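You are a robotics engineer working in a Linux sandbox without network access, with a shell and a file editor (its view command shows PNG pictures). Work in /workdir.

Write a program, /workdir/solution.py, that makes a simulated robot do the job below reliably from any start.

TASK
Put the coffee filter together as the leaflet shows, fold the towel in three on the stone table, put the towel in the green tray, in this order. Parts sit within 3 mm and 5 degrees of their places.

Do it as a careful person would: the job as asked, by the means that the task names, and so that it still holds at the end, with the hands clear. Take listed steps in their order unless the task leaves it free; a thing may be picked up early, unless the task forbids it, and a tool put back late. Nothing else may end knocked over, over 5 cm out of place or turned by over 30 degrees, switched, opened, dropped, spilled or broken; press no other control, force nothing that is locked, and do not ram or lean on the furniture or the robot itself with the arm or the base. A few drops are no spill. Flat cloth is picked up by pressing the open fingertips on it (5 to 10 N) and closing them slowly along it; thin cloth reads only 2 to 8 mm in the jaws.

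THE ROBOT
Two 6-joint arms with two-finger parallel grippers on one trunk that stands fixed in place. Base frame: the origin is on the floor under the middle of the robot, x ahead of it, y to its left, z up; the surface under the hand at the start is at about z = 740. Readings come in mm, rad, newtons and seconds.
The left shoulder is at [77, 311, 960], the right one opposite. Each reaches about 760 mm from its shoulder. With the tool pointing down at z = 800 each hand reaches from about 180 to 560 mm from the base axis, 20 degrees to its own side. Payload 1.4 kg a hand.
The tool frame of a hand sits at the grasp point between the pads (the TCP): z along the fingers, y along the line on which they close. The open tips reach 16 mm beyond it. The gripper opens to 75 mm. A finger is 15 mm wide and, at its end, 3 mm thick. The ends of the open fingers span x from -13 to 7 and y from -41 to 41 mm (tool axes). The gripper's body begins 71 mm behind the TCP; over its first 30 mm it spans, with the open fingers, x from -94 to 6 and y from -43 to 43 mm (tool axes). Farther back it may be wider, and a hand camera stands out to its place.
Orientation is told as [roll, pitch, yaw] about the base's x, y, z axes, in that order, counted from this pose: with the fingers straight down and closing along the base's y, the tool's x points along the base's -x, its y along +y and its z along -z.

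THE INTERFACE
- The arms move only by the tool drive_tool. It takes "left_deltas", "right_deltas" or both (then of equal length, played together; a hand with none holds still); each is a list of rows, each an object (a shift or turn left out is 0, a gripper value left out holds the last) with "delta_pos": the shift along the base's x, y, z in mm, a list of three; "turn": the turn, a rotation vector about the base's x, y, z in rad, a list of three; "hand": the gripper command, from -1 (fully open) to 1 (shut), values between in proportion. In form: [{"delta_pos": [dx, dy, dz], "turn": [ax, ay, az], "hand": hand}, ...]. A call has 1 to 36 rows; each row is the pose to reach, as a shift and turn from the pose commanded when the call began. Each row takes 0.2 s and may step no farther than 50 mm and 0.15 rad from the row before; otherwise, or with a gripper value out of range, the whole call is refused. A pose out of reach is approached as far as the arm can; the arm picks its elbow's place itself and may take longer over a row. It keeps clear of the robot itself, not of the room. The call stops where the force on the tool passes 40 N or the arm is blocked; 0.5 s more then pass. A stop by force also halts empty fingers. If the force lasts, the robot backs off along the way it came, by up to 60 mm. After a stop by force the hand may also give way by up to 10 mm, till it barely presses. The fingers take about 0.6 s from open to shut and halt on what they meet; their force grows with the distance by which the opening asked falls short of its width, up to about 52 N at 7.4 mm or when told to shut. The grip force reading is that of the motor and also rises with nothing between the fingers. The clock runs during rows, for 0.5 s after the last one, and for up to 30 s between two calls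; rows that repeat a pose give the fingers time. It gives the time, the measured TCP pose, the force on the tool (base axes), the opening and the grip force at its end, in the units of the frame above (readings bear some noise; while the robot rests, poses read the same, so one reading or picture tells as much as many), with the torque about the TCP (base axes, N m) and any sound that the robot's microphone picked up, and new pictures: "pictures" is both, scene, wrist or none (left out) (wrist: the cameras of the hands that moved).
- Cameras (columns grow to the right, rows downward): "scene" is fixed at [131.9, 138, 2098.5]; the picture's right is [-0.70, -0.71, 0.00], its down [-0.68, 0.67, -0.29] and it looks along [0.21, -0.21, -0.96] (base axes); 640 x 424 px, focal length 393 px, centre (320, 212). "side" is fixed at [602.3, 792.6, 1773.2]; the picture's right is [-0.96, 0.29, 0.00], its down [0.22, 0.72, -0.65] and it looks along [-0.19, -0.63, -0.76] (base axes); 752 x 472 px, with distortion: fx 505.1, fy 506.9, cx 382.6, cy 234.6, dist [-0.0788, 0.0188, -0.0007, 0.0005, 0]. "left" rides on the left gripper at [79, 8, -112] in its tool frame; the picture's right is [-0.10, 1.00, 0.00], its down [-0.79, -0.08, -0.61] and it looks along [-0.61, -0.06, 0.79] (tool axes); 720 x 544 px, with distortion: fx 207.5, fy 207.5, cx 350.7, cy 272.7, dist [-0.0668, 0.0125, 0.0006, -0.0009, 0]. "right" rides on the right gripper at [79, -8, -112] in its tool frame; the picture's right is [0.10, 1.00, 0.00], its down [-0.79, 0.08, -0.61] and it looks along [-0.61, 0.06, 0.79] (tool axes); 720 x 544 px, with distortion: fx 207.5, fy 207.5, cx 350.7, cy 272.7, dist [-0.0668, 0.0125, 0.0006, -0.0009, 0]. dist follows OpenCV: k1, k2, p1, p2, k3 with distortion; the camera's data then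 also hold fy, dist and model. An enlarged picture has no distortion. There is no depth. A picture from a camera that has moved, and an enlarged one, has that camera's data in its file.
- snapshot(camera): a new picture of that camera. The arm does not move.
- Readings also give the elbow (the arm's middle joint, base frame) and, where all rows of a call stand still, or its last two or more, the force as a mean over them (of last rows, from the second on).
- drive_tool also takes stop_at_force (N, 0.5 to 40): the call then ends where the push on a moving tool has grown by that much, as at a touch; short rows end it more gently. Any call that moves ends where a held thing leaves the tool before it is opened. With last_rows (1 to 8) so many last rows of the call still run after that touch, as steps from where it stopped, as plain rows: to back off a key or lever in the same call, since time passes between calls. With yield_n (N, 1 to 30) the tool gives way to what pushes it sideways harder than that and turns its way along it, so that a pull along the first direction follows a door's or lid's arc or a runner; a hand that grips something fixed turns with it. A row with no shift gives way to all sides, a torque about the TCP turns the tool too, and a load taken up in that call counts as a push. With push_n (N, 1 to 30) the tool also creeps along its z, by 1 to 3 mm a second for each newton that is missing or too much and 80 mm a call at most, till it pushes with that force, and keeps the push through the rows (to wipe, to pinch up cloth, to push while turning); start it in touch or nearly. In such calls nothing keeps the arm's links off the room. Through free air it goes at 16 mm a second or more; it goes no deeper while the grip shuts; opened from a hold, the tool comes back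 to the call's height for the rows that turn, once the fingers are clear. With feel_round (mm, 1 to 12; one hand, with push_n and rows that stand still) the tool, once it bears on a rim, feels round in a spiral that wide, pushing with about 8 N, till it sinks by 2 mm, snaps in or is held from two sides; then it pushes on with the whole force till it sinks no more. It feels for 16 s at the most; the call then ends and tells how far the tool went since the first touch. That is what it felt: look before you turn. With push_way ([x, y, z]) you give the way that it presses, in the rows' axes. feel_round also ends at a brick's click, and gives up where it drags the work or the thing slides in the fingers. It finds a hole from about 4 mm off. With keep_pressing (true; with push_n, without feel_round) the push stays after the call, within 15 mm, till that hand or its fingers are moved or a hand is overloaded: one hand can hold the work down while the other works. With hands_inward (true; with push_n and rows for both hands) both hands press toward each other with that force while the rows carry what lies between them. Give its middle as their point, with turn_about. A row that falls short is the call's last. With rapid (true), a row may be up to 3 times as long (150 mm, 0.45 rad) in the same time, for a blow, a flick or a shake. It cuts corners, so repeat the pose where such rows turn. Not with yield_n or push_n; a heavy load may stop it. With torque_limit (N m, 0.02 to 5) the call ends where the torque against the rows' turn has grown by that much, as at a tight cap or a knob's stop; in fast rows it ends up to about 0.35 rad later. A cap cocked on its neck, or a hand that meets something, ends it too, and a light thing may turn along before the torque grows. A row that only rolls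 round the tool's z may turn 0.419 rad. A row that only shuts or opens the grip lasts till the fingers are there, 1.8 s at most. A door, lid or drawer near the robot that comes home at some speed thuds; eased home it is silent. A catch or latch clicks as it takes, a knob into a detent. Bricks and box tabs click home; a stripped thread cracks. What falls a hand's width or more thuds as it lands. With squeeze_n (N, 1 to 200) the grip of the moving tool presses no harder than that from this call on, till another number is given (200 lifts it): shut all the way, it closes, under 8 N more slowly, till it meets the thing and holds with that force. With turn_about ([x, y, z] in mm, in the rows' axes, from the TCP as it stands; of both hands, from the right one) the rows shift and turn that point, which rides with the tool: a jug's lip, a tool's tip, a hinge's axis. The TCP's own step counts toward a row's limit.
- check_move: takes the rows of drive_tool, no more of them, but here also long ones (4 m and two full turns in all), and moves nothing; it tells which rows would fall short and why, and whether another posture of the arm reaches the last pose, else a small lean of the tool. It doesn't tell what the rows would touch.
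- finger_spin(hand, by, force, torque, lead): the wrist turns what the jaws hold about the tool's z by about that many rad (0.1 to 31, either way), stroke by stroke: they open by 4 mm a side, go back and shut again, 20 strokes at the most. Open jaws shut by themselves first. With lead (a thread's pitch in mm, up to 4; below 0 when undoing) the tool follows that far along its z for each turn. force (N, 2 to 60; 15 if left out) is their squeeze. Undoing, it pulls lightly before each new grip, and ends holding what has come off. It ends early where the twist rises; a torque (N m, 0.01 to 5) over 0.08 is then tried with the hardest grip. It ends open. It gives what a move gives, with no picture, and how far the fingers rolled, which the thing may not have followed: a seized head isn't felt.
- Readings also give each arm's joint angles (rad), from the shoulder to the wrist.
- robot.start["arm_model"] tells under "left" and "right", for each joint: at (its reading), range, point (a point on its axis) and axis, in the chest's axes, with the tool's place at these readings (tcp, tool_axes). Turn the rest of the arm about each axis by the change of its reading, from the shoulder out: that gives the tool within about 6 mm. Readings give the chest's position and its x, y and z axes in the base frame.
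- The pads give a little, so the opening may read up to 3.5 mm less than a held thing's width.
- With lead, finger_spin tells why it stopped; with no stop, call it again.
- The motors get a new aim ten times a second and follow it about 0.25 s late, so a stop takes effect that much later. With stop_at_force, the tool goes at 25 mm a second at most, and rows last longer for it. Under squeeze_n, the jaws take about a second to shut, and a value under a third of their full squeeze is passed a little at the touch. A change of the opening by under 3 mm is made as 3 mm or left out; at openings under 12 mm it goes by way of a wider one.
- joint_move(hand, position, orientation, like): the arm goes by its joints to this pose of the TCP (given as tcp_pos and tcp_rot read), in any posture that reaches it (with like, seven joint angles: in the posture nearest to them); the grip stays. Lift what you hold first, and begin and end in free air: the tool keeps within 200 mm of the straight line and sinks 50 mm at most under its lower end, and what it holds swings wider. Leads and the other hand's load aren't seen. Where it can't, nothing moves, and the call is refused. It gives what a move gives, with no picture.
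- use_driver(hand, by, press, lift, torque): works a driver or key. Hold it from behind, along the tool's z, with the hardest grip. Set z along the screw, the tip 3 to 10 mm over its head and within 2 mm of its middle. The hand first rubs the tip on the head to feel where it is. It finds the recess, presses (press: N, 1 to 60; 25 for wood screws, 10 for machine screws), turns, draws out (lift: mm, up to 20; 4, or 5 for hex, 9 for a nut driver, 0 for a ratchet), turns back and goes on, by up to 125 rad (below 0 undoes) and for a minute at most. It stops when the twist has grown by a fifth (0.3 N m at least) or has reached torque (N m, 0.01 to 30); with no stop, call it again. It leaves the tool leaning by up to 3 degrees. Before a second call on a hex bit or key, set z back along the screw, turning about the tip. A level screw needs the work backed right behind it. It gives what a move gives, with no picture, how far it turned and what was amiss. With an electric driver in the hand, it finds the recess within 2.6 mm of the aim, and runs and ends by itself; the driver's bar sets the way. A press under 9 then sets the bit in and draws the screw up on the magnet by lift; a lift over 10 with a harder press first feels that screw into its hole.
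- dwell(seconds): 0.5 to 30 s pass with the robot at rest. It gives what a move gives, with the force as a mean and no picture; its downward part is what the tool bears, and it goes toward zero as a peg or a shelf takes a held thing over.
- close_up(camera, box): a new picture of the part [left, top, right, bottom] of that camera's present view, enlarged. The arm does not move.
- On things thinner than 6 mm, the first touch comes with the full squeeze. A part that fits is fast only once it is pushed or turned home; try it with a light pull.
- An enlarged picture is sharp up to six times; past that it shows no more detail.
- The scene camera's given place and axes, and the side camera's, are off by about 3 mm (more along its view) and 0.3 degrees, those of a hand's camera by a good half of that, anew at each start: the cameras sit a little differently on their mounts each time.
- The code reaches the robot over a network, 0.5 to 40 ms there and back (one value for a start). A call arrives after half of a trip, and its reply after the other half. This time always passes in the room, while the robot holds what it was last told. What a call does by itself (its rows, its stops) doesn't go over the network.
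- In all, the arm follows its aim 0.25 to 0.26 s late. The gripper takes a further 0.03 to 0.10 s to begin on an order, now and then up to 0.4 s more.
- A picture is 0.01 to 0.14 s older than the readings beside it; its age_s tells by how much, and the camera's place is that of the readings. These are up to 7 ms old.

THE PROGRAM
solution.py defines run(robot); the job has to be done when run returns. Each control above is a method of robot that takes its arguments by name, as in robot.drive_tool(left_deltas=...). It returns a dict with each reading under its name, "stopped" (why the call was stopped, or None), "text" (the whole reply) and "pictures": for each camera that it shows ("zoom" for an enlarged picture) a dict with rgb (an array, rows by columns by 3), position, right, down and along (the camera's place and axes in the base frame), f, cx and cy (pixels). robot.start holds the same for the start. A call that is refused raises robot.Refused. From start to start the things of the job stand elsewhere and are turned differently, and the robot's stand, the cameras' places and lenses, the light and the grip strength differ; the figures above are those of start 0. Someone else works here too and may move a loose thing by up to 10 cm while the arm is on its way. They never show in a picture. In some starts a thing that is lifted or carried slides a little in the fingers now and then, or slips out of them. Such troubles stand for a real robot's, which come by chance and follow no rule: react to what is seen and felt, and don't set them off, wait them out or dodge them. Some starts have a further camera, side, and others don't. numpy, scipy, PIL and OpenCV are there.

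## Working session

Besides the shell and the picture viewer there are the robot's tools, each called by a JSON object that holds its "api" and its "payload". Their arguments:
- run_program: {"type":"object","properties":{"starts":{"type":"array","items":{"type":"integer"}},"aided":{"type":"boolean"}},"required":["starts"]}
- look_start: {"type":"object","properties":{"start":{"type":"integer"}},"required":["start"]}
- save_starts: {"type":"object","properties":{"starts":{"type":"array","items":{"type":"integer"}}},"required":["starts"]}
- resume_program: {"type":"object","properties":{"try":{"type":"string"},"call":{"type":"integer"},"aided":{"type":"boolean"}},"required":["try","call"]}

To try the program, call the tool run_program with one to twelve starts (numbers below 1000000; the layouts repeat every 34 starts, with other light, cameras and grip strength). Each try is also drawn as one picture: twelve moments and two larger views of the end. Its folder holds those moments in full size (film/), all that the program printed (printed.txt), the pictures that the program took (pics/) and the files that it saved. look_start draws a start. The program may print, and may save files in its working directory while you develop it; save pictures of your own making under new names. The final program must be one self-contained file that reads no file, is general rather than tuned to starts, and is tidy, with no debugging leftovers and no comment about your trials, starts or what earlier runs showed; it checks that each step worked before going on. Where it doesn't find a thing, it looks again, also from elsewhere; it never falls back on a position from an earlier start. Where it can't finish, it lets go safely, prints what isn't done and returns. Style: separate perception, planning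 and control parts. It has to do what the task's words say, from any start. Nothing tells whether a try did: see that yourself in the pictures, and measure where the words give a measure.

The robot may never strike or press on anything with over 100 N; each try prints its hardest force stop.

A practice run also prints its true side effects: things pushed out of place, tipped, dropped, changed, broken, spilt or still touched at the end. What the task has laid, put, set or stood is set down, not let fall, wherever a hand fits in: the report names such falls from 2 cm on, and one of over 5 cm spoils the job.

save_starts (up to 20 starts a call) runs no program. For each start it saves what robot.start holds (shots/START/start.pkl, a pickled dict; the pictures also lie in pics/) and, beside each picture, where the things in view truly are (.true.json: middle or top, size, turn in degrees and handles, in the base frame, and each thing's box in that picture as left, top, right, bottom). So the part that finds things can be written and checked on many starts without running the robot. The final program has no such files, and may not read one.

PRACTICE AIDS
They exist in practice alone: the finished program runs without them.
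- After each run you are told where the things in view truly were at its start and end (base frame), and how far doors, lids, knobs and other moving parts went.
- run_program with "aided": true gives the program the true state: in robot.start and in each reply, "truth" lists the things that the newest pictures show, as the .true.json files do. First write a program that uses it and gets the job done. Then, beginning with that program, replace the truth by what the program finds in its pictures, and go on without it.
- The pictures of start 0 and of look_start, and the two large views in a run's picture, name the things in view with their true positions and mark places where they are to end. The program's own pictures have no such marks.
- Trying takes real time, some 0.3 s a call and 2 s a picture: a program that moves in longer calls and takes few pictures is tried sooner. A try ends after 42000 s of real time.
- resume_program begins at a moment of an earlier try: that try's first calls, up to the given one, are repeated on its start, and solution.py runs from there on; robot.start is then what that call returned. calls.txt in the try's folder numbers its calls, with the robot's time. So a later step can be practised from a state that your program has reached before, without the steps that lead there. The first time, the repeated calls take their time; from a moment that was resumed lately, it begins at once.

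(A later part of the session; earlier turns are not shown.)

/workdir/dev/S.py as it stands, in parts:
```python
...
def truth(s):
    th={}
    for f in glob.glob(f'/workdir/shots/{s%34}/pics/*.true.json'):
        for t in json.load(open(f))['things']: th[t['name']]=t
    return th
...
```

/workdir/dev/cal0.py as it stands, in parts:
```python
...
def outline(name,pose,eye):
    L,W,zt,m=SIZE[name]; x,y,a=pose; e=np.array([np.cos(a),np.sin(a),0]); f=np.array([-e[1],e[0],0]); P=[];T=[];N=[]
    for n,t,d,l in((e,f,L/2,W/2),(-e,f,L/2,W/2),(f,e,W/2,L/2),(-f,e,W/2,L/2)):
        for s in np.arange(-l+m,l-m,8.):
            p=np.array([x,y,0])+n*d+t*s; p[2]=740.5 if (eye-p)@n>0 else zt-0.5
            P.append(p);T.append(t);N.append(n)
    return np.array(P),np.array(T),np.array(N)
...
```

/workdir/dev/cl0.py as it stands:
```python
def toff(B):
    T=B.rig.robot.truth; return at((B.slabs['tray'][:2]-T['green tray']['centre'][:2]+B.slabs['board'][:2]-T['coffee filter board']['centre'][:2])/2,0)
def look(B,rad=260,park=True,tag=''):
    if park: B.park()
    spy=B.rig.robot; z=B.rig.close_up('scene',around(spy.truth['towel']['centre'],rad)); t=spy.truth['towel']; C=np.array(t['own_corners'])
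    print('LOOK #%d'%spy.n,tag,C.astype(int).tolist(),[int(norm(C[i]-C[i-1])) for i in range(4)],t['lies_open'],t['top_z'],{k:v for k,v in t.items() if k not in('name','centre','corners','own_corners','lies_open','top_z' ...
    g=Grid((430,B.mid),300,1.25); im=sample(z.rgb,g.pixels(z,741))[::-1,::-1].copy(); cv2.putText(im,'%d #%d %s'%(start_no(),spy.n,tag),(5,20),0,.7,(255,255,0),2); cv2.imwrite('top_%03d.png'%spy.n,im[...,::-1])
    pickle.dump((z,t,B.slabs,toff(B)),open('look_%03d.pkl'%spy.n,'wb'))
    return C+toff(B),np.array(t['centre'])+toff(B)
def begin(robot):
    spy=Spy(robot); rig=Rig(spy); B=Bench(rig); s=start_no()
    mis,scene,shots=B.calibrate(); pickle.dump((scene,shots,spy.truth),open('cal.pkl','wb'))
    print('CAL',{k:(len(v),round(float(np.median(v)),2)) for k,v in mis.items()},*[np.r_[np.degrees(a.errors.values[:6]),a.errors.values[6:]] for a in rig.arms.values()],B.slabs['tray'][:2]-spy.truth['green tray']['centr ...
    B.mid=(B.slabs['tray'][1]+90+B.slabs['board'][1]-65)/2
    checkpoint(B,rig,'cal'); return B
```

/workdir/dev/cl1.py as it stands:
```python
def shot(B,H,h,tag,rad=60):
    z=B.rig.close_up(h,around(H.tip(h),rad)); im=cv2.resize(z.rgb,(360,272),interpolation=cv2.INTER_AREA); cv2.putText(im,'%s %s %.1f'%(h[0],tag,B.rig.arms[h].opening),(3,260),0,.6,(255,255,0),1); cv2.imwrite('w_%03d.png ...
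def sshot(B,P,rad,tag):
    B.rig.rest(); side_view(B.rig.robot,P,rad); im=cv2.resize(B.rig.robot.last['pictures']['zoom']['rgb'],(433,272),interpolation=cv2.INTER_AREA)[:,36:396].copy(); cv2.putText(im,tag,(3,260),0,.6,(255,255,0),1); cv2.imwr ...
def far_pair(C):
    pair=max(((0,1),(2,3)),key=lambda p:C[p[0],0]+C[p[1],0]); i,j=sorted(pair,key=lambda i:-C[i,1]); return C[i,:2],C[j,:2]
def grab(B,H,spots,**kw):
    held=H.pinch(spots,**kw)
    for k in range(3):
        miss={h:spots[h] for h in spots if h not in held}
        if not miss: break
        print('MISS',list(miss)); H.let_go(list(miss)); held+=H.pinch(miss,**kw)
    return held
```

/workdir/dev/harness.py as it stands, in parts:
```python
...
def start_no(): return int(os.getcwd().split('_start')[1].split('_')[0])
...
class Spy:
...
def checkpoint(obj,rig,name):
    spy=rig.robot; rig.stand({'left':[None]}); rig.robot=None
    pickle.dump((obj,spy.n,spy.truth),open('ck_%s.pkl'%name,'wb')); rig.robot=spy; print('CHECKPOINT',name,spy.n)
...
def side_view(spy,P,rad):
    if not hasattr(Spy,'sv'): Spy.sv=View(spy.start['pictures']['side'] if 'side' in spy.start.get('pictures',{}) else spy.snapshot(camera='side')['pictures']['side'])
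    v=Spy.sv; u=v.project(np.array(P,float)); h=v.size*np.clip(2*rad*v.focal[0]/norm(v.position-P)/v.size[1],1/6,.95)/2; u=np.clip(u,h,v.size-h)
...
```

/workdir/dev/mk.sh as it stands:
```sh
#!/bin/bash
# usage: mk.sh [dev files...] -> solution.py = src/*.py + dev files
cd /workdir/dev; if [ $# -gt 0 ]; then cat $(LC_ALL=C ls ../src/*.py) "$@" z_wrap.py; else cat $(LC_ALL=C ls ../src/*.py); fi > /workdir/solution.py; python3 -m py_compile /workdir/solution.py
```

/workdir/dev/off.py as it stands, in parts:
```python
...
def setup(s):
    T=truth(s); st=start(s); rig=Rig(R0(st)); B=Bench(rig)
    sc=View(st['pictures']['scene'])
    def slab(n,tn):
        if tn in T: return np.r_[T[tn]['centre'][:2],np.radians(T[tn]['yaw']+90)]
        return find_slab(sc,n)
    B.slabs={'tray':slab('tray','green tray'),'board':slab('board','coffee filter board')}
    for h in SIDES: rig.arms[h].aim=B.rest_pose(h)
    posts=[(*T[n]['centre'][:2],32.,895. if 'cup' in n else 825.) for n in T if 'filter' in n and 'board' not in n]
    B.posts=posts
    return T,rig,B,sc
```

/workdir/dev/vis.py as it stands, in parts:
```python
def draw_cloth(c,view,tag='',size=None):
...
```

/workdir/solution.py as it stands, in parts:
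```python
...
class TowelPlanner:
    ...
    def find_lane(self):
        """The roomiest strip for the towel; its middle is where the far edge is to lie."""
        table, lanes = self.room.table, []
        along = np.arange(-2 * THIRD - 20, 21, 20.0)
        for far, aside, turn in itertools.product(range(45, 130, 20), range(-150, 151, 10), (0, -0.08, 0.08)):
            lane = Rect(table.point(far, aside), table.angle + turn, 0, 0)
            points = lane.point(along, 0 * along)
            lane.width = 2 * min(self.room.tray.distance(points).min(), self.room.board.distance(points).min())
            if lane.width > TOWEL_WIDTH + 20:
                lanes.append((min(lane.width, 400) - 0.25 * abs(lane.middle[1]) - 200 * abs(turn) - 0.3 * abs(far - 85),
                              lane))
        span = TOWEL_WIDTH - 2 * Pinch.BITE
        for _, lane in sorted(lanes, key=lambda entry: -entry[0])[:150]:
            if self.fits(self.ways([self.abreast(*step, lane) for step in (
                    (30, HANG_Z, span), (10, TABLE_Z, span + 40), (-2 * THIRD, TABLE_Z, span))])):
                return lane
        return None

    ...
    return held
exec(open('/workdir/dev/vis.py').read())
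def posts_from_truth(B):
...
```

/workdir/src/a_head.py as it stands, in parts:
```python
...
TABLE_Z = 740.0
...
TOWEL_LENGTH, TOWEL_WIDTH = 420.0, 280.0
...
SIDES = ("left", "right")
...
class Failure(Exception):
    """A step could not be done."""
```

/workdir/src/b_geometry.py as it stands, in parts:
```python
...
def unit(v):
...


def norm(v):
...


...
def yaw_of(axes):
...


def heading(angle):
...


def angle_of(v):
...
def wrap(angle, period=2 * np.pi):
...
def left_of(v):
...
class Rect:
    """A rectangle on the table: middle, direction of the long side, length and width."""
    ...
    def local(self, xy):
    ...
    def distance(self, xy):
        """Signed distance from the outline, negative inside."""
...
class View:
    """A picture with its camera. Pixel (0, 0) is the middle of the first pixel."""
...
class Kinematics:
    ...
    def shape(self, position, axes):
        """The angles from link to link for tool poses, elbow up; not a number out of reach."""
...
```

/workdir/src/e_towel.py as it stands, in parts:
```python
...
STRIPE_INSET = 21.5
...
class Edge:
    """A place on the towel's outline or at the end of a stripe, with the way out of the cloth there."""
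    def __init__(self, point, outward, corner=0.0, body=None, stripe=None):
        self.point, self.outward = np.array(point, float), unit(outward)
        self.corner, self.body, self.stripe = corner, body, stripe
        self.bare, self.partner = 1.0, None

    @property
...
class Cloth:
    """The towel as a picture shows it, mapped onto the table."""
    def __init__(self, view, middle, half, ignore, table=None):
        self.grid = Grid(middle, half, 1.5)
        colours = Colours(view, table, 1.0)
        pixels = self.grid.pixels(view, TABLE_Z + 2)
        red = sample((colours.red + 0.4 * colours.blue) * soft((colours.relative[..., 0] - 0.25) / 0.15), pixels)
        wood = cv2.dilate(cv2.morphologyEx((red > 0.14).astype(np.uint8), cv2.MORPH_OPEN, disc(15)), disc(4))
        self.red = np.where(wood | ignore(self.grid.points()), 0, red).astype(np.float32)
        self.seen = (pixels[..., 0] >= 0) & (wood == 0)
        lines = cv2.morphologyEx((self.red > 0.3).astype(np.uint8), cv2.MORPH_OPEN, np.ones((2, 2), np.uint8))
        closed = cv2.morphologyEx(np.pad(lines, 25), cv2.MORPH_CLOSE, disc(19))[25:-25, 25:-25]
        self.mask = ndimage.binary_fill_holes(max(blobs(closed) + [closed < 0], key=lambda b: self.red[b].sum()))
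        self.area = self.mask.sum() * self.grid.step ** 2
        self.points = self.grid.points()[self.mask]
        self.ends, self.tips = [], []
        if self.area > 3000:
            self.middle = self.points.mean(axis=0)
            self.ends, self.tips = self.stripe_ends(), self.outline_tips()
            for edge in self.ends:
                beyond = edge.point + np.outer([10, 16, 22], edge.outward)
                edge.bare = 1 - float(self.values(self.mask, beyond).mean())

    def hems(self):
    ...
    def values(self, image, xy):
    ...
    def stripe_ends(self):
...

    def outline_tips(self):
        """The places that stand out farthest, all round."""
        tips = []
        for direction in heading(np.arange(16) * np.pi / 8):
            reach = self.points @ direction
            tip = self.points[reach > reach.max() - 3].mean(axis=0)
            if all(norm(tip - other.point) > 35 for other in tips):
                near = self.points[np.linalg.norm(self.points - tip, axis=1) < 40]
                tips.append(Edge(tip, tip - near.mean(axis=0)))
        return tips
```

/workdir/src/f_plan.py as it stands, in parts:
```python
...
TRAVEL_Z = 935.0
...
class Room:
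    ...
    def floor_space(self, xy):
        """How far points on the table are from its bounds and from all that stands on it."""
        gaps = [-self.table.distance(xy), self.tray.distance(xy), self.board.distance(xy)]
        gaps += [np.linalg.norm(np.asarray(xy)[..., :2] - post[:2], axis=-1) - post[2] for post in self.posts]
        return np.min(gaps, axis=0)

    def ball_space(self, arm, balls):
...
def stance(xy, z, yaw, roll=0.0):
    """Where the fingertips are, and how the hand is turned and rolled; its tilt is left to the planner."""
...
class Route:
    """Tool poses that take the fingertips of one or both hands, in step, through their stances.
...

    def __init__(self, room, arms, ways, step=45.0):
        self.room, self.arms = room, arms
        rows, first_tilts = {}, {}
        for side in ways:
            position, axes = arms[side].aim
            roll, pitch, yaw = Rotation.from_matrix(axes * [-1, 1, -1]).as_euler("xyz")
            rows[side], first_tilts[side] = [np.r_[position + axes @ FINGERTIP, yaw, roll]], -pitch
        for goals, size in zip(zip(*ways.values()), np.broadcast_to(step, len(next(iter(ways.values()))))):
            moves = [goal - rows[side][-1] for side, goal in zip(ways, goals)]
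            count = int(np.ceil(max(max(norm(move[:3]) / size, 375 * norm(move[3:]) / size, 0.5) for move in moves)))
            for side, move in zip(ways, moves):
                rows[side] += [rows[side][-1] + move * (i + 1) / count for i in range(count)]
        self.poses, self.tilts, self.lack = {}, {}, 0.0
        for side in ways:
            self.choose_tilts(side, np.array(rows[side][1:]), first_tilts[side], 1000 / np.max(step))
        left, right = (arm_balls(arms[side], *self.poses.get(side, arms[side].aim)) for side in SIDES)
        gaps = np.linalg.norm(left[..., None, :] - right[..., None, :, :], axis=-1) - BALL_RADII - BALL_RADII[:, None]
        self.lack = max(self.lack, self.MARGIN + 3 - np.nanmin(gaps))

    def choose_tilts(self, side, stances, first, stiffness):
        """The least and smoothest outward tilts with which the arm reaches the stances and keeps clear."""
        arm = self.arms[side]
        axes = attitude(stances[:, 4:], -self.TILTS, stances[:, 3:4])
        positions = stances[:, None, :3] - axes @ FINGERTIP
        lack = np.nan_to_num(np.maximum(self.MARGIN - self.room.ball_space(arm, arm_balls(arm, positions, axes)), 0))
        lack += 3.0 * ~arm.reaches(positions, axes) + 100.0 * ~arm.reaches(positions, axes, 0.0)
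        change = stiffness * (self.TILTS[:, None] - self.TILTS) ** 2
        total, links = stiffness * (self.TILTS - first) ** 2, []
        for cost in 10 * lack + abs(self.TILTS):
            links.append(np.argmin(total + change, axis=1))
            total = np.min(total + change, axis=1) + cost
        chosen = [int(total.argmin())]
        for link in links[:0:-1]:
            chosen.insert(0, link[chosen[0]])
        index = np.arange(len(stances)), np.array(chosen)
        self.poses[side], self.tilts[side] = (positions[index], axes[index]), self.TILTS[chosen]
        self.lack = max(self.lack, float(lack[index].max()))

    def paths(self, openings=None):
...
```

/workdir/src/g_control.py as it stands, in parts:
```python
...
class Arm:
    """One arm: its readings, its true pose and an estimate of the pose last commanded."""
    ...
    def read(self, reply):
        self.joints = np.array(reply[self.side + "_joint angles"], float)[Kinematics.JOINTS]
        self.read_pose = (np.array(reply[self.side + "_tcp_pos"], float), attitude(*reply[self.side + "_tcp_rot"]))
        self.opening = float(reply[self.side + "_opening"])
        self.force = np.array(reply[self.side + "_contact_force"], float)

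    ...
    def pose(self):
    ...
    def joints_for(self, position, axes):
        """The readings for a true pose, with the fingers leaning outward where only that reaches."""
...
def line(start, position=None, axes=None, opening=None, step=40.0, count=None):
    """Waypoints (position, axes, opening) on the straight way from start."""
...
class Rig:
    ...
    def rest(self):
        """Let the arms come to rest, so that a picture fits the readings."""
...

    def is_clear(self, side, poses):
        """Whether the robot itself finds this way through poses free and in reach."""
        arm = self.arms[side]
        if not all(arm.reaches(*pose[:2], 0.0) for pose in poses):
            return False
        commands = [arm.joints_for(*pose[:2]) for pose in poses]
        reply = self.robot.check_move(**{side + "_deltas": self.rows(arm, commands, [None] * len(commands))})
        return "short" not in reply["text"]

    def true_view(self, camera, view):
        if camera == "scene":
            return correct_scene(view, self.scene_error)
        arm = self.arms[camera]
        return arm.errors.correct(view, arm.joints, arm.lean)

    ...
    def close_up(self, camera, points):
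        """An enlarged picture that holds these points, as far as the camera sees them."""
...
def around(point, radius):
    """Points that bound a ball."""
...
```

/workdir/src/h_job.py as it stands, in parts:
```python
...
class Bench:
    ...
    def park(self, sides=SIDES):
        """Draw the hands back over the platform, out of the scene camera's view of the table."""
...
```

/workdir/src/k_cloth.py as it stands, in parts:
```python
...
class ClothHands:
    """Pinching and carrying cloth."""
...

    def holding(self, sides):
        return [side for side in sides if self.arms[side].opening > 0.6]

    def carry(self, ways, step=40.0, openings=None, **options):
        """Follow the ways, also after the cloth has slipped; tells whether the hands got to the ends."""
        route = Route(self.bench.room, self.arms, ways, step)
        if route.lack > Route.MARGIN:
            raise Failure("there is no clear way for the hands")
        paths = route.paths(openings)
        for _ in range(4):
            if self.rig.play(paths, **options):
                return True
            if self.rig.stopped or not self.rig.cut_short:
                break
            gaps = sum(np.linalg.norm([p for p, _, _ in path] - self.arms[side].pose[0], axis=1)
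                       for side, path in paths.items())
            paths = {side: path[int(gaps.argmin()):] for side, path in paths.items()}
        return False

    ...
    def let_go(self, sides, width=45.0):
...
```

```bash
cd /workdir && python3 - <<'P'
import re
s=open('src/f_plan.py').read()
s=s.replace('''    def __init__(self, room, arms, ways, step=45.0):
        self.room, self.arms = room, arms
''','''    def __init__(self, room, arms, ways, step=45.0, best_tilt=0.1):
        self.room, self.arms, self.best_tilt = room, arms, best_tilt
''').replace("10 * lack + abs(self.TILTS):","10 * lack + abs(self.TILTS - self.best_tilt):")
s=s.replace("The least and smoothest outward tilts with which","The smoothest outward tilts near the best one with which")
s=s.replace("self.lack = max(self.lack, self.MARGIN + 3 - np.nanmin(gaps))","self.arm_gap = np.nanmin(gaps)\n        self.lack = max(self.lack, self.MARGIN + 3 - self.arm_gap)")
open('src/f_plan.py','w').write(s)

s=open('src/g_control.py').read()
a=s.index("    def is_clear"); b=s.index("    def true_view")
s=s[:a]+'''    def is_clear(self, paths):
        """Whether the robot itself finds these paths free and in reach."""
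        rows = {}
        for side, path in paths.items():
            arm = self.arms[side]
            commands = [arm.joints_for(*pose[:2]) for pose in path[::-1][::1 + len(path) // 36][::-1]]
            rows[side + "_deltas"] = self.rows(arm, commands, [None] * len(commands))
        return "short" not in self.robot.check_move(**rows)["text"]

'''+s[b:]
open('src/g_control.py','w').write(s)

s=open('src/e_towel.py').read()
a=s.index("    def outline_tips")
s=s[:a]+'''    def tip(self, direction, among=None):
        """The place that stands out farthest this way: a flat corner if one lies there."""
        points = self.points if among is None else self.points[among]
        point = points[np.argmax(points @ direction)]
        corners = [edge for edge in self.ends if edge.flat and edge.bare > 0.5 and norm(edge.point - point) < 42]
        if corners:
            return max(corners, key=lambda edge: edge.corner)
        near = self.points[np.linalg.norm(self.points - point, axis=1) < 45]
        edge = Edge(point, point - near.mean(axis=0))
        edge.breadth = len(near) * self.grid.step ** 2 / 45
        return edge

    def outline_tips(self):
        """The places that stand out farthest, all round."""
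        tips = []
        for tip in map(self.tip, heading(np.arange(16) * np.pi / 8)):
            if all(norm(tip.point - other.point) > 35 for other in tips):
                tips.append(tip)
        return tips
'''
s=s.replace('''        self.bare, self.partner = 1.0, None
''','''        self.bare, self.partner, self.breadth = 1.0, None, 40.0
''')
s=s.replace('''            self.ends, self.tips = self.stripe_ends(), self.outline_tips()
            for edge in self.ends:
                beyond = edge.point + np.outer([10, 16, 22], edge.outward)
                edge.bare = 1 - float(self.values(self.mask, beyond).mean())
''','''            self.ends = self.stripe_ends()
            for edge in self.ends:
                beyond = edge.point + np.outer([10, 16, 22], edge.outward)
                edge.bare = 1 - float(self.values(self.mask, beyond).mean())
            self.tips = self.outline_tips()
''')
open('src/e_towel.py','w').write(s)
P
cat > src/fb_plan_towel.py <<'E'


# ======================================================================== planning: the towel

HANG_Z = TABLE_Z + TOWEL_LENGTH + 30
THIRD = TOWEL_LENGTH / 3
OTHER = {"left": "right", "right": "left"}


class Pinch:
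    """A pinch at the towel's outline.

    The outer finger lands beside the cloth, a little lower than the inner one, which lands on it.
    A narrow tip is taken between both fingers.
    """

    GAP, BITE, ROLL, INSET = 10.0, 32.0, 0.05, 16.0

    def __init__(self, edge, yaw):
        self.edge, self.yaw = edge, yaw
        outer = edge.outward @ left_of(heading(yaw))
        if abs(outer) < 0.6:
            self.width, self.roll, self.xy = 62.0, 0.0, edge.point - 24 * edge.outward
        else:
            bite = self.BITE + (0 if edge.flat else 6)
            self.width, self.roll = self.GAP + bite, -self.ROLL * np.sign(outer)
            self.xy = edge.point - edge.outward * (bite - self.GAP) / 2
            if edge.flat:
                self.xy = self.xy - edge.body * (STRIPE_INSET - self.INSET)

    def at(self, z):
        return stance(self.xy, z, self.yaw, self.roll)

    def way(self):
        return [self.at(z) for z in (TRAVEL_Z, TABLE_Z + 45, TABLE_Z + 10)]


class TowelPlanner:
    """Chooses where to take the towel, and its ways over the lane between the tray and the board."""

    def __init__(self, room, rig):
        self.room, self.rig, self.arms = room, rig, rig.arms
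        self.missed = []
        self.lane = self.find_lane()

    def fits(self, ways, step=np.inf):
        route = Route(self.room, self.arms, ways, step)
        return route.lack <= 0 and (step == np.inf or route.arm_gap > 60 or self.rig.is_clear(route.paths()))

    def abreast(self, places, lane=None):
        """Ways of both hands side by side through places (along, aside, z, span)."""
        lane = lane or self.lane
        return {side: [stance(lane.point(along, aside + arm.sign * span / 2), z, lane.angle)
                       for along, aside, z, span in places] for side, arm in self.arms.items()}

    def alone(self, side, places):
        """A way of one hand through places (along, toward its own side, z)."""
        arm = self.arms[side]
        points = [(self.lane.point(along, arm.sign * aside), z) for along, aside, z in places]
        return {side: [stance(xy, z, arm.kinematics.bearing(xy)) for xy, z in points]}

    def first_fit(self, choices, step=np.inf):
        ways = next((ways for ways in choices if self.fits(ways, step)), None)
        if ways is None:
            raise Failure("the hands have no room to lay the towel")
        return ways

    def find_lane(self):
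        """The roomiest strip for the towel; its middle is where the far edge is to lie."""
        table, lanes = self.room.table, []
        along = np.arange(-2 * THIRD - 20, 21, 20.0)
        for far, aside, turn in itertools.product(range(65, 130, 20), range(-150, 151, 10), (0, -0.08, 0.08)):
            lane = Rect(table.point(far, aside), table.angle + turn, 0, 0)
            points = lane.point(along, 0 * along)
            lane.width = 2 * min(self.room.tray.distance(points).min(), self.room.board.distance(points).min())
            if lane.width > TOWEL_WIDTH + 20:
                lanes.append((min(lane.width, 400) - 0.25 * abs(lane.middle[1]) - 200 * abs(turn) - 0.3 * abs(far - 85),
                              lane))
        span = TOWEL_WIDTH - 2 * Pinch.BITE
        places = (30, 0, HANG_Z, span), (10, 0, TABLE_Z, span + 40), (-2 * THIRD, 0, TABLE_Z, span)
        return next((lane for _, lane in sorted(lanes, key=lambda entry: -entry[0])[:150]
                     if self.fits(self.abreast(places, lane))), None)

    def pinches(self, side, edge, exact=False):
        """The pinches that this hand can make at an edge, the best first."""
        arm, found = self.arms[side], []
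        bearing = arm.kinematics.bearing(edge.point)
        slants = {0: 0.0} if exact else {0: 0.0, 0.5: 0.5, -0.5: 0.5}
        if edge.breadth < 36:
            slants = {np.pi / 2: 0.0, np.pi / 2 + 0.4: 0.3, np.pi / 2 - 0.4: 0.3, 0: 0.6}
        for slant, flip in itertools.product(slants, (0, np.pi)):
            pinch = Pinch(edge, bearing + wrap(angle_of(edge.outward) - np.pi / 2 + slant + flip - bearing))
            fingers = pinch.xy + np.outer([-1, 1], left_of(heading(pinch.yaw))) * (pinch.width / 2 + 5)
            if abs(pinch.yaw - bearing) < 2.0 and self.room.floor_space(fingers).min() > 5:
                route = Route(self.room, self.arms, {side: [pinch.at(TABLE_Z)]}, np.inf)
                if route.lack <= 0:
                    found.append((route.tilts[side][-1] + slants[slant] + 0.2 * abs(pinch.yaw - bearing), pinch))
        return [pinch for _, pinch in sorted(found, key=lambda entry: entry[0])]

    def pinch_at(self, side, edge):
        return next((pinch for pinch in self.pinches(side, edge) if self.fits({side: pinch.way()}, 60.0)), None)

    def first_pinch(self, cloth):
        """The hand and the pinch most likely to take the towel by one corner alone."""
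        def worth(choice):
            side, edge = choice
            striped = any(norm(end.point - edge.point) < 40 for end in cloth.ends)
            far = norm(edge.point - self.arms[side].kinematics.base)
            return (edge.flat + 0.4 * striped - edge.breadth / 40 + norm(edge.point - cloth.middle) / 150
                    - max(far - 520, 0) / 200 + 0.2 * (side == "left")
                    - sum(norm(edge.point - point) < 30 for point in self.missed))

        for side, edge in sorted(itertools.product(SIDES, cloth.tips), key=worth, reverse=True):
            pinch = self.pinch_at(side, edge)
            if pinch:
                return side, pinch
        raise Failure("no hand can take the towel where it lies")

    def hem_pinches(self, hem):
        """Untwisted pinches at both corners of a hem that lies away from the robot, or None."""
        pinches = {}
        for side, edge in zip(SIDES, hem):
            yaw = angle_of(edge.outward * self.arms[side].sign) - np.pi / 2
            pinches[side] = next((p for p in self.pinches(side, edge, True) if abs(wrap(p.yaw - yaw)) < 0.1), None)
        if all(pinches.values()) and self.fits({side: pinches[side].way() for side in SIDES}, 60.0):
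            return pinches
        return None

    def gather(self, stances, z, span):
        """Ways from these stances up and round, till the hands stand abreast over the lane."""
        left, right = (stances[side] for side in SIDES)
        middle, apart = (left + right)[:2] / 2, (left - right)[:2]
        turn = wrap(self.lane.angle + np.pi / 2 - angle_of(apart))
        level = max(left[2], right[2], TABLE_Z + 170)
        ways = {side: [np.r_[start[:2], max(start[2], TABLE_Z + 70), start[3:]]] for side, start in stances.items()}
        for u in (0.05, 0.35, 0.7, 1.0):
            half = heading(angle_of(apart) + u * turn) * (norm(apart) + u * (span - norm(apart))) / 2
            for side, start in stances.items():
                xy = middle + u * (self.lane.point(-90, 0) - middle) + self.arms[side].sign * half
                ways[side].append(stance(xy, level + u * (z - level), start[3] + u * (self.lane.angle - start[3]),
                                         (1 - u) * start[4]))
        return ways

    def tail_way(self, side):
        """A way that lets the towel hang from one hand and lays its lower end out toward the other."""
        def way(along, aside, travel):
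            return self.alone(side, [(along + u * travel[0], aside + u * travel[1], z)
                                     for u, z in ((0, TABLE_Z + 490), (0.25, TABLE_Z + 455), (1, TABLE_Z + 250))])

        ways = (way(along, aside, travel) for along, aside in ((-30, -70), (-30, -40), (-70, -70), (-70, -40),
                                                               (-30, 0), (-70, 0), (-110, -70), (-110, -30))
                for travel in ((-190, 190), (-220, 150), (-150, 220), (-240, 100)))
        return self.first_fit(ways for ways in ways if self.room.post_space(np.array(ways[side])).min() > 85)

    def points_way(self, span):
        """Ways that lay down the two points that hang from the taut diagonal."""
        return self.first_fit(self.abreast([(near + 210, aside, TABLE_Z + 275, span), (near, aside, TABLE_Z + 65, span)])
                              for near in (-250, -220, -190) for aside in (-50, -70, -30, -90, -110))
E
python3 - <<'P'
s=open('/workdir/src/f_plan.py').read()
s=s.replace('''        gaps = [-self.table.distance(xy), self.tray.distance(xy), self.board.distance(xy)]
        gaps += [np.linalg.norm(np.asarray(xy)[..., :2] - post[:2], axis=-1) - post[2] for post in self.posts]
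        return np.min(gaps, axis=0)
''','''        return np.min([-self.table.distance(xy), self.tray.distance(xy), self.board.distance(xy),
                       self.post_space(xy)], axis=0)

    def post_space(self, xy):
        return np.min([np.linalg.norm(xy[..., :2] - post[:2], axis=-1) - post[2] for post in self.posts], axis=0)
''')
open('/workdir/src/f_plan.py','w').write(s)
s=open('/workdir/src/k_cloth.py').read()
s=s.replace('''if self.arms[side].opening > 0.6]''','''if 0.6 < self.arms[side].opening < 28]''')
s=s.replace('''    def holding(''','''    def stance(self, side):
        return stance(self.tip(side), self.tip(side)[2], yaw_of(self.arms[side].aim[1]))

    def span(self):
        return norm(self.tip("left") - self.tip("right"))

    def holding(''')
s=s.replace("openings=None, **options):","openings=None, best_tilt=0.1, **options):").replace("ways, step)\n","ways, step, best_tilt)\n")
open('/workdir/src/k_cloth.py','w').write(s)
P
cat > src/m_towel_job.py <<'E'


# ======================================================================== the job: the towel

class TowelJob:
    """Open the towel, fold it in three and lay it in the tray."""

    SPAN = TOWEL_WIDTH - 2 * Pinch.BITE

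    def __init__(self, bench):
        self.bench, self.rig = bench, bench.rig
        self.hands = ClothHands(bench)
        bench.park()
        self.planner = TowelPlanner(bench.room, self.rig)

    def look(self, camera="scene", middle=None, half=330.0):
        room = self.bench.room
        middle = self.planner.lane.point(-110, 0) if middle is None else middle
        view = self.rig.close_up(camera, around(at(middle, TABLE_Z), half))
        return Cloth(view, middle, half, lambda xy: (room.table.distance(xy) > 25) | (room.board.distance(xy) < 4))

    def look_closely(self, side, xy):
        """The cloth round a place, as the camera of a free hand shows it."""
        arm = self.rig.arms[side]
        spots = (xy + arm.sign * aside * self.planner.lane.across - back * heading(arm.kinematics.bearing(xy))
                 for aside, back in ((50, 0), (90, 30), (130, 70), (170, 110)))
        way = self.planner.first_fit(({side: [stance(spot, TRAVEL_Z, arm.kinematics.bearing(spot))]} for spot in spots),
                                     60.0)
        self.hands.carry(way, 45.0, best_tilt=0.35)
        return self.look(side, xy, 150.0)

    def take(self, pinches):
        """Pinch, trying a hand that misses once more; lets go of all if one stays empty."""
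        held = self.hands.pinch(pinches)
        missed = {side: pinch for side, pinch in pinches.items() if side not in held}
        if missed:
            self.hands.let_go(missed)
            held += self.hands.pinch(missed)
        if len(held) < len(pinches):
            self.planner.missed += [pinch.edge.point for side, pinch in pinches.items() if side not in held]
            self.hands.let_go(pinches)
        return len(held) == len(pinches)

    def gather(self, z, span):
        self.hands.carry(self.planner.gather({side: self.hands.stance(side) for side in SIDES}, z, span))
        return len(self.hands.holding(SIDES)) == 2

    def pull_taut(self, most):
        """Draw the hands apart till the cloth between them pulls; gives their distance."""
        z = self.hands.tip("left")[2]
        self.hands.carry(self.planner.abreast([(-90, 0, z, self.hands.span() + 12)]))
        self.hands.carry(self.planner.abreast([(-90, 0, z, most)]), 5.0, stop_at_force=6.0)
        return self.hands.span() - 6

    def put_down(self):
        """Lay what the hands hold in the middle of the lane and let go."""
        sides, planner = self.hands.holding(SIDES), self.planner
        if len(sides) == 2:
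            self.hands.carry(planner.abreast([(-200, 0, TABLE_Z + 150, 220), (-170, 0, TABLE_Z + 25, 220)]))
        elif sides:
            self.bench.park([OTHER[sides[0]]])
            self.hands.carry(planner.alone(sides[0], [(-240, 60, TABLE_Z + 130), (-220, 20, TABLE_Z + 25)]))
        if sides:
            self.hands.let_go(sides)
        return False

    def take_tail(self, holder):
        """Let the towel hang from one hand and take its lowest corner with the other."""
        side = OTHER[holder]
        self.bench.park([side])
        way = self.planner.tail_way(holder)
        start = self.hands.stance(holder)
        self.hands.carry({holder: [np.r_[start[:2], max(start[2], TABLE_Z + 200), start[3:]]] + way[holder]})
        if not self.hands.holding([holder]):
            return False
        first, last = way[holder][0][:2], way[holder][-1][:2]
        cloth = self.look_closely(side, first + 0.2 * (last - first))
        if not cloth.tips:
            return False
        tail = cloth.tip(unit(first - last))
        pinch = (tail.point - last) @ unit(first - last) > 150 and self.planner.pinch_at(side, tail)
        return bool(pinch) and self.take({side: pinch})

    def take_hem(self, cloth):
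        """Get both corners of a short edge into the hands, by way of the towel's diagonal."""
        holder, pinch = self.planner.first_pinch(cloth)
        if not self.take({holder: pinch}):
            return False
        for _ in range(3):
            if not (self.take_tail(holder) and self.gather(TABLE_Z + 400, 230.0)):
                return False
            span = self.pull_taut(500.0)
            if len(self.hands.holding(SIDES)) < 2:
                return False
            if span > 400:
                break
            self.hands.carry(self.planner.abreast([(-90, 0, HANG_Z, 220)]))
            self.hands.let_go([holder])
            holder = OTHER[holder]
        else:
            return False
        lane = self.planner.lane
        self.hands.carry(self.planner.points_way(span))
        self.hands.let_go(["right"])
        expected = self.hands.tip("left")[:2] + 175 * lane.along - 130 * lane.across
        cloth = self.look_closely("right", expected)
        near = np.linalg.norm(cloth.points - expected - 30 * lane.across, axis=1) < 130
        pinch = near.any() and self.planner.pinch_at("right", cloth.tip(unit(lane.along + 0.3 * lane.across), near))
        return bool(pinch) and self.take({"right": pinch}) and self.gather(TABLE_Z + 400, 200.0)

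    def first_fold(self, span):
        """Hang the towel from the hem in the hands, lay two thirds down and turn the last third back over them."""
        planner = self.planner
        self.hands.carry(planner.abreast([(along, 0, z, span) for along, z in (
            (30, HANG_Z), (-10, HANG_Z - 35), (-2 * THIRD - 10, TABLE_Z + THIRD - 15))]))
        hems = self.look().hems()
        far = hem_frame(hems[0]) if hems else planner.lane
        self.hands.carry(planner.abreast([(along, 0, z, span) for along, z in (
            (-2 * THIRD + 50, TABLE_Z + 100), (-THIRD - Pinch.INSET - 30, TABLE_Z + 45),
            (-THIRD - Pinch.INSET, TABLE_Z + 10))], far), 25.0)
        whole = len(self.hands.holding(SIDES)) == 2
        self.hands.let_go(SIDES)
        return whole

    def second_fold(self, hem):
        planner, far = self.planner, hem_frame(hem)
        pinches = planner.hem_pinches(hem)
        if not pinches or not self.take(pinches):
            return False
        self.hands.carry(planner.abreast([(along, 0, z, self.SPAN) for along, z in (
            (-Pinch.INSET - 15, TABLE_Z + 40), (-THIRD / 2 - 10, TABLE_Z + 90), (-THIRD, TABLE_Z + 112),
            (-1.5 * THIRD, TABLE_Z + 92), (-2 * THIRD + Pinch.INSET + 25, TABLE_Z + 45),
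            (-2 * THIRD + Pinch.INSET + 8, TABLE_Z + 14))], far), 25.0)
        whole = len(self.hands.holding(SIDES)) == 2
        self.hands.let_go(SIDES)
        return whole


def hem_frame(hem):
    """A frame in the middle of a short edge that points out of the cloth."""
    left, right = (edge.point for edge in hem)
    outward = -left_of(unit(left - right))
    return Rect((left + right) / 2 + STRIPE_INSET * outward, angle_of(outward), 0, 0)
E
cat > dev/tw.py <<'E'
exec(open('/workdir/dev/vis.py').read())
DEV={}
def posts_from_truth(B):
    T=B.rig.robot.truth; B.posts=[(*(np.array(T[n]['centre'])+toff(B))[:2],32.,895. if 'cup' in n else 825.) for n in T if 'filter' in n and 'board' not in n and 'leaflet' not in n]
def tcorners(J): return np.array(J.rig.robot.truth['towel']['own_corners'])+toff(J.bench)
_look=TowelJob.look
def dev_look(self,camera='scene',*a,**k):
    c=_look(self,camera,*a,**k); spy=self.rig.robot; v=self.rig.true_view(camera,View(spy.last['pictures']['zoom'])); t=spy.truth['towel']; C=tcorners(self)
    im,P0=draw_cloth(c,v,''); f=441/len(im); im=cv2.resize(im,(441,441)); P=lambda p:tuple(int(a*f) for a in P0(p))
    cv2.putText(im,'%d #%d %s %s o%.2f'%(start_no(),spy.n,camera[0],getattr(self,'tag',''),t['lies_open']),(4,432),0,.8,(255,255,255),2)
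    for i,p in enumerate(C): cv2.putText(im,str(i),P(p),0,.7,(255,0,255),2)
    TowelJob.im=(im,P,'top_%03d.png'%spy.n); cv2.imwrite(TowelJob.im[2],im[...,::-1])
    print('LOOK #%d'%spy.n,camera,getattr(self,'tag',''),np.c_[self.planner.lane.local(C),C[:,2]-740].astype(int).tolist(),[int(norm(C[i]-C[i-1])) for i in range(4)],t['lies_open'],t['top_z'],'hems',len(c.hems()))
    pickle.dump((v,t,self.bench.slabs,toff(self.bench),c.grid.origin,c.grid.count),open('look_%03d.pkl'%spy.n,'wb'))
    return c
TowelJob.look=dev_look
_pinch=ClothHands.pinch
def dev_pinch(self,pinches):
    im,P,f=TowelJob.im
    for h,p in pinches.items():
        d=left_of(heading(p.yaw))*p.width/2; cv2.line(im,P(p.xy-d),P(p.xy+d),(0,0,0),3); cv2.putText(im,h[0].upper(),P(p.xy+d),0,.8,(0,0,0),2)
    cv2.imwrite(f,im[...,::-1]); held=_pinch(self,pinches)
    for h,p in pinches.items():
        print('PINCH',h,'flat' if p.edge.flat else 'tip','b%d w%d'%(p.edge.breadth,p.width),'op',self.arms[h].opening,'tilt %.2f'%np.arccos(-self.arms[h].aim[1][2,2]),'err',np.r_[(self.tip(h)[:2]-p.xy)@np.c_[heading(p.yaw),left_of(heading(p.yaw))],self.tip(h)[2]-740])
        if DEV.get('shots') and p.edge.flat: shot(self.bench,self,h,'',45)
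    return held
ClothHands.pinch=dev_pinch
def side_top(J,tag,P=None,rad=330):
    B=J.bench; B.rig.rest(); side_view(B.rig.robot,at(J.planner.lane.point(-90,0),930) if P is None else P,rad); im=B.rig.robot.last['pictures']['zoom']['rgb']; w=im.shape[1]; im=cv2.resize(im[:,w//2-236:w//2+236],(441,441))
    im=np.clip(im*1.3,0,255).astype(np.uint8); cv2.putText(im,'%d #%d %s'%(start_no(),B.rig.robot.n,tag),(4,432),0,.8,(255,255,255),2); cv2.imwrite('top_%03d.png'%B.rig.robot.n,im[...,::-1])
_taut=TowelJob.pull_taut
def dev_taut(self,most):
    s=_taut(self,most); st=self.rig.stopped; side_top(self,'taut %d'%s); C=tcorners(self)
    print('TAUT',int(s),bool(st),{h:(int(np.linalg.norm(C-self.hands.tip(h),axis=1).argmin()),int(np.linalg.norm(C-self.hands.tip(h),axis=1).min()),self.rig.arms[h].opening) for h in SIDES}); return s
TowelJob.pull_taut=dev_taut
_arr=Arm.arrived; STIFF=[]
def dev_arr(self,command,lean,moved,plain):
    _arr(self,command,lean,moved,plain)
    if plain and hasattr(Spy,'cur'): r=Spy.cur.last; STIFF.append((self.side,command,self.joints,r[self.side+'_contact_force'],r[self.side+'_wrist_torque']))
Arm.arrived=dev_arr
E
cat > dev/e11.py <<'E'
def run(robot):
    B=begin(robot); rig=B.rig; Spy.cur=rig.robot; posts_from_truth(B); J=TowelJob(B); DEV['shots']=1
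    for k in range(4):
        pickle.dump(STIFF,open('stiff.pkl','wb'))
        J.tag='s%d'%k; B.park(); c=J.look()
        hems=[h for h in c.hems() if J.planner.hem_pinches(h)]
        if hems and k and J.clean:
            checkpoint(B,rig,'f1'); J.second_fold(hems[0]); B.park(); J.tag='f2'; J.look(); checkpoint(B,rig,'f2'); return
        J.clean=bool(hems)
        if hems:
            checkpoint(B,rig,'hem')
            if J.take(J.planner.hem_pinches(hems[0])) and J.gather(1000,J.SPAN): J.tag='held'; J.first_fold(J.SPAN)
            else: J.clean=False; J.put_down()
        elif J.take_hem(c): J.tag='held'; J.first_fold(J.pull_taut(300))
        else: J.put_down()
    B.park(); J.tag='end'; J.look()
E
dev/mk.sh harness.py cl0.py cl1.py tw.py e11.py && cd dev && python3 - <<'P'
from off import *
for s in range(34):
    T,rig,B,sc=setup(s); t0=time.time(); P=TowelPlanner(B.room,rig); L=P.lane
    if L is None: print(s,'no lane'); continue
    out=[]
    for f in (lambda:P.tail_way('left')['left'],lambda:P.tail_way('right')['right'],lambda:P.points_way(445)['left']):
        try: w=f(); out.append(L.local(np.array(w))[[0,-1]].round().astype(int).tolist())
        except Failure: out.append(None)
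    print(s,L.middle.round(),out,int(Route(B.room,rig.arms,P.abreast([(-90,0,1140,230),(-90,0,1140,500)]),np.inf).lack))
P
```

```text
0 [511. -70.] [[[-30, -40], [-250, 110]], [[-30, 70], [-220, -120]], [[-40, 152], [-250, 153]]] 0
1 [510. -34.] [[[-30, -70], [-250, 80]], [[-30, 70], [-220, -120]], [[-40, 133], [-250, 133]]] 0
2 [548. -32.] [[[-30, -40], [-220, 150]], [[-30, 70], [-220, -120]], [[-40, 172], [-250, 172]]] 0
3 [559. -13.] [[[-30, -40], [-270, 60]], [[-30, 70], [-220, -120]], [[-40, 132], [-250, 132]]] 0
4 [565.   4.] [[[-30, -40], [-270, 60]], [[-30, 40], [-220, -150]], [[-40, 132], [-250, 132]]] 0
5 no lane
6 [594.  11.] [[[-70, -70], [-290, 80]], [[-70, 40], [-260, -150]], [[-40, 132], [-250, 132]]] 0
7 [539. 104.] [[[-30, -70], [-250, 80]], [[-70, 0], [-260, -190]], [[-40, 173], [-250, 173]]] 0
8 [578. -12.] [[[-70, -40], [-290, 110]], [[-30, 40], [-220, -150]], [[-40, 132], [-250, 132]]] 0
9 [592. -22.] [[[-70, -40], [-290, 110]], [[-70, 70], [-260, -120]], [[-40, 173], [-250, 173]]] 0
10 [532. -94.] [[[-70, 0], [-260, 190]], [[-30, 70], [-220, -120]], [[-40, 172], [-250, 173]]] 0
11 [528. -81.] [[[-70, -40], [-260, 150]], [[-30, 70], [-220, -120]], [[-40, 172], [-250, 172]]] 0
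12 [506.  37.] [[[-30, -70], [-220, 120]], [[-30, 70], [-220, -120]], [[-40, 172], [-250, 172]]] 0
13 [587.  41.] [[[-30, -40], [-220, 150]], [[-70, 0], [-260, -190]], [[-40, 173], [-250, 172]]] 0
14 no lane
15 [595.  -2.] [[[-70, -70], [-260, 120]], [[-70, 40], [-260, -150]], [[-40, 172], [-250, 172]]] 0
16 [568. -75.] [[[-70, 0], [-310, 100]], [[-30, 70], [-220, -120]], [[-40, 112], [-250, 112]]] 0
17 [ 525. -110.] [[[-110, -30], [-350, 70]], [[-30, 70], [-220, -120]], [[-40, 152], [-250, 152]]] 0
18 [508.  60.] [[[-30, -70], [-250, 80]], [[-30, 40], [-220, -150]], [[-40, 173], [-250, 173]]] 0
19 [512.  -7.] [[[-30, -70], [-250, 80]], [[-30, 70], [-220, -120]], [[-40, 112], [-250, 112]]] 0
20 [564.  -0.] [[[-30, -40], [-250, 110]], [[-30, 40], [-220, -150]], [[-40, 152], [-250, 152]]] 0
21 [556.  91.] [[[-30, -70], [-250, 80]], [[-70, 0], [-260, -190]], [[-40, 132], [-250, 132]]] 0
22 [615.  -3.] [[[-110, -70], [-350, 30]], [[-70, 40], [-260, -150]], [[-40, 172], [-250, 172]]] 0
23 [569.  -1.] [[[-30, -40], [-220, 150]], [[-70, 70], [-260, -120]], [[-40, 172], [-250, 172]]] 0
24 [524.  -0.] [[[-30, -70], [-220, 120]], [[-30, 70], [-220, -120]], [[-40, 172], [-250, 172]]] 0
25 [550. -53.] [[[-70, -40], [-260, 150]], [[-30, 70], [-220, -120]], [[-40, 172], [-250, 172]]] 0
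26 [559. -37.] [[[-70, -70], [-310, 30]], [[-30, 70], [-220, -120]], [[-40, 113], [-250, 113]]] 0
27 [580. -24.] [[[-70, -40], [-290, 110]], [[-30, 40], [-220, -150]], [[-40, 173], [-250, 172]]] 0
28 [562.  23.] [[[-30, -70], [-220, 120]], [[-70, 70], [-260, -120]], [[-40, 173], [-250, 173]]] 0
29 [528. -83.] [[[-70, -40], [-290, 110]], [[-30, 70], [-220, -120]], [[-40, 133], [-250, 133]]] 0
30 [574.  31.] [[[-30, -70], [-250, 80]], [[-70, 40], [-260, -150]], [[-40, 172], [-250, 172]]] 0
31 [564. -31.] [[[-70, -70], [-260, 120]], [[-30, 70], [-220, -120]], [[-40, 172], [-250, 172]]] 0
32 no lane
33 [519. 100.] [[[-30, -70], [-250, 80]], [[-70, 40], [-260, -150]], [[-40, 133], [-250, 132]]] 0
```

```bash
cd /workdir && python3 - <<'P'
s=open('src/fb_plan_towel.py').read()
s=s.replace("range(65, 130, 20)","range(45, 130, 20)")
a=s.index("        ways = (way(along, aside, travel)"); b=s.index("    def points_way")
s=s[:a]+'''        def roomy(stances):
            return self.room.post_space(stances).min() > 80 and self.room.table.distance(stances).max() < -45

        ways = (way(along, aside, travel) for along in (-30, -70, -110) for aside in (-70, -40, 0, -100)
                for travel in ((-190, 190), (-220, 150), (-150, 220), (-240, 100), (-100, 240)))
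        return self.first_fit(ways for ways in ways if roomy(np.array(ways[side])))

'''+s[b:]
s=s.replace('''for near in (-250, -220, -190) for aside in (-50, -70, -30, -90, -110))''','''for near in (-250, -220, -190) for aside in (-50, -70, -30, -90, -110)
                              if self.room.table.distance(self.lane.point(near, 0)) < -45)''')
open('src/fb_plan_towel.py','w').write(s)
P
dev/mk.sh harness.py cl0.py cl1.py tw.py e11.py && cd dev && python3 - <<'P'
from off import *
for s in range(34):
    T,rig,B,sc=setup(s); t0=time.time(); P=TowelPlanner(B.room,rig); L=P.lane
    if L is None: print(s,'no lane'); continue
    out=[]
    for f in (lambda:P.tail_way('left')['left'],lambda:P.tail_way('right')['right'],lambda:P.points_way(445)['left']):
        try: w=f(); out.append(L.local(np.array(w))[[0,-1]].round().astype(int).tolist())
        except Failure: out.append(None)
    if None in out or s in(5,17,22): print(s,L.middle.round(),out)
P
```

```text
5 [ 531. -110.] [None, [[-30, 70], [-220, -120]], [[-40, 172], [-250, 173]]]
9 [592. -22.] [None, [[-30, 0], [-220, -190]], [[-40, 173], [-250, 173]]]
14 no lane
16 [568. -75.] [None, [[-30, 70], [-220, -120]], [[-40, 112], [-250, 112]]]
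17 [ 525. -110.] [None, [[-30, 70], [-220, -120]], [[-40, 152], [-250, 152]]]
22 [615.  -3.] [None, [[-70, 40], [-260, -150]], [[-40, 172], [-250, 172]]]
26 [559. -37.] [None, [[-30, 70], [-220, -120]], [[-40, 113], [-250, 113]]]
32 no lane
```

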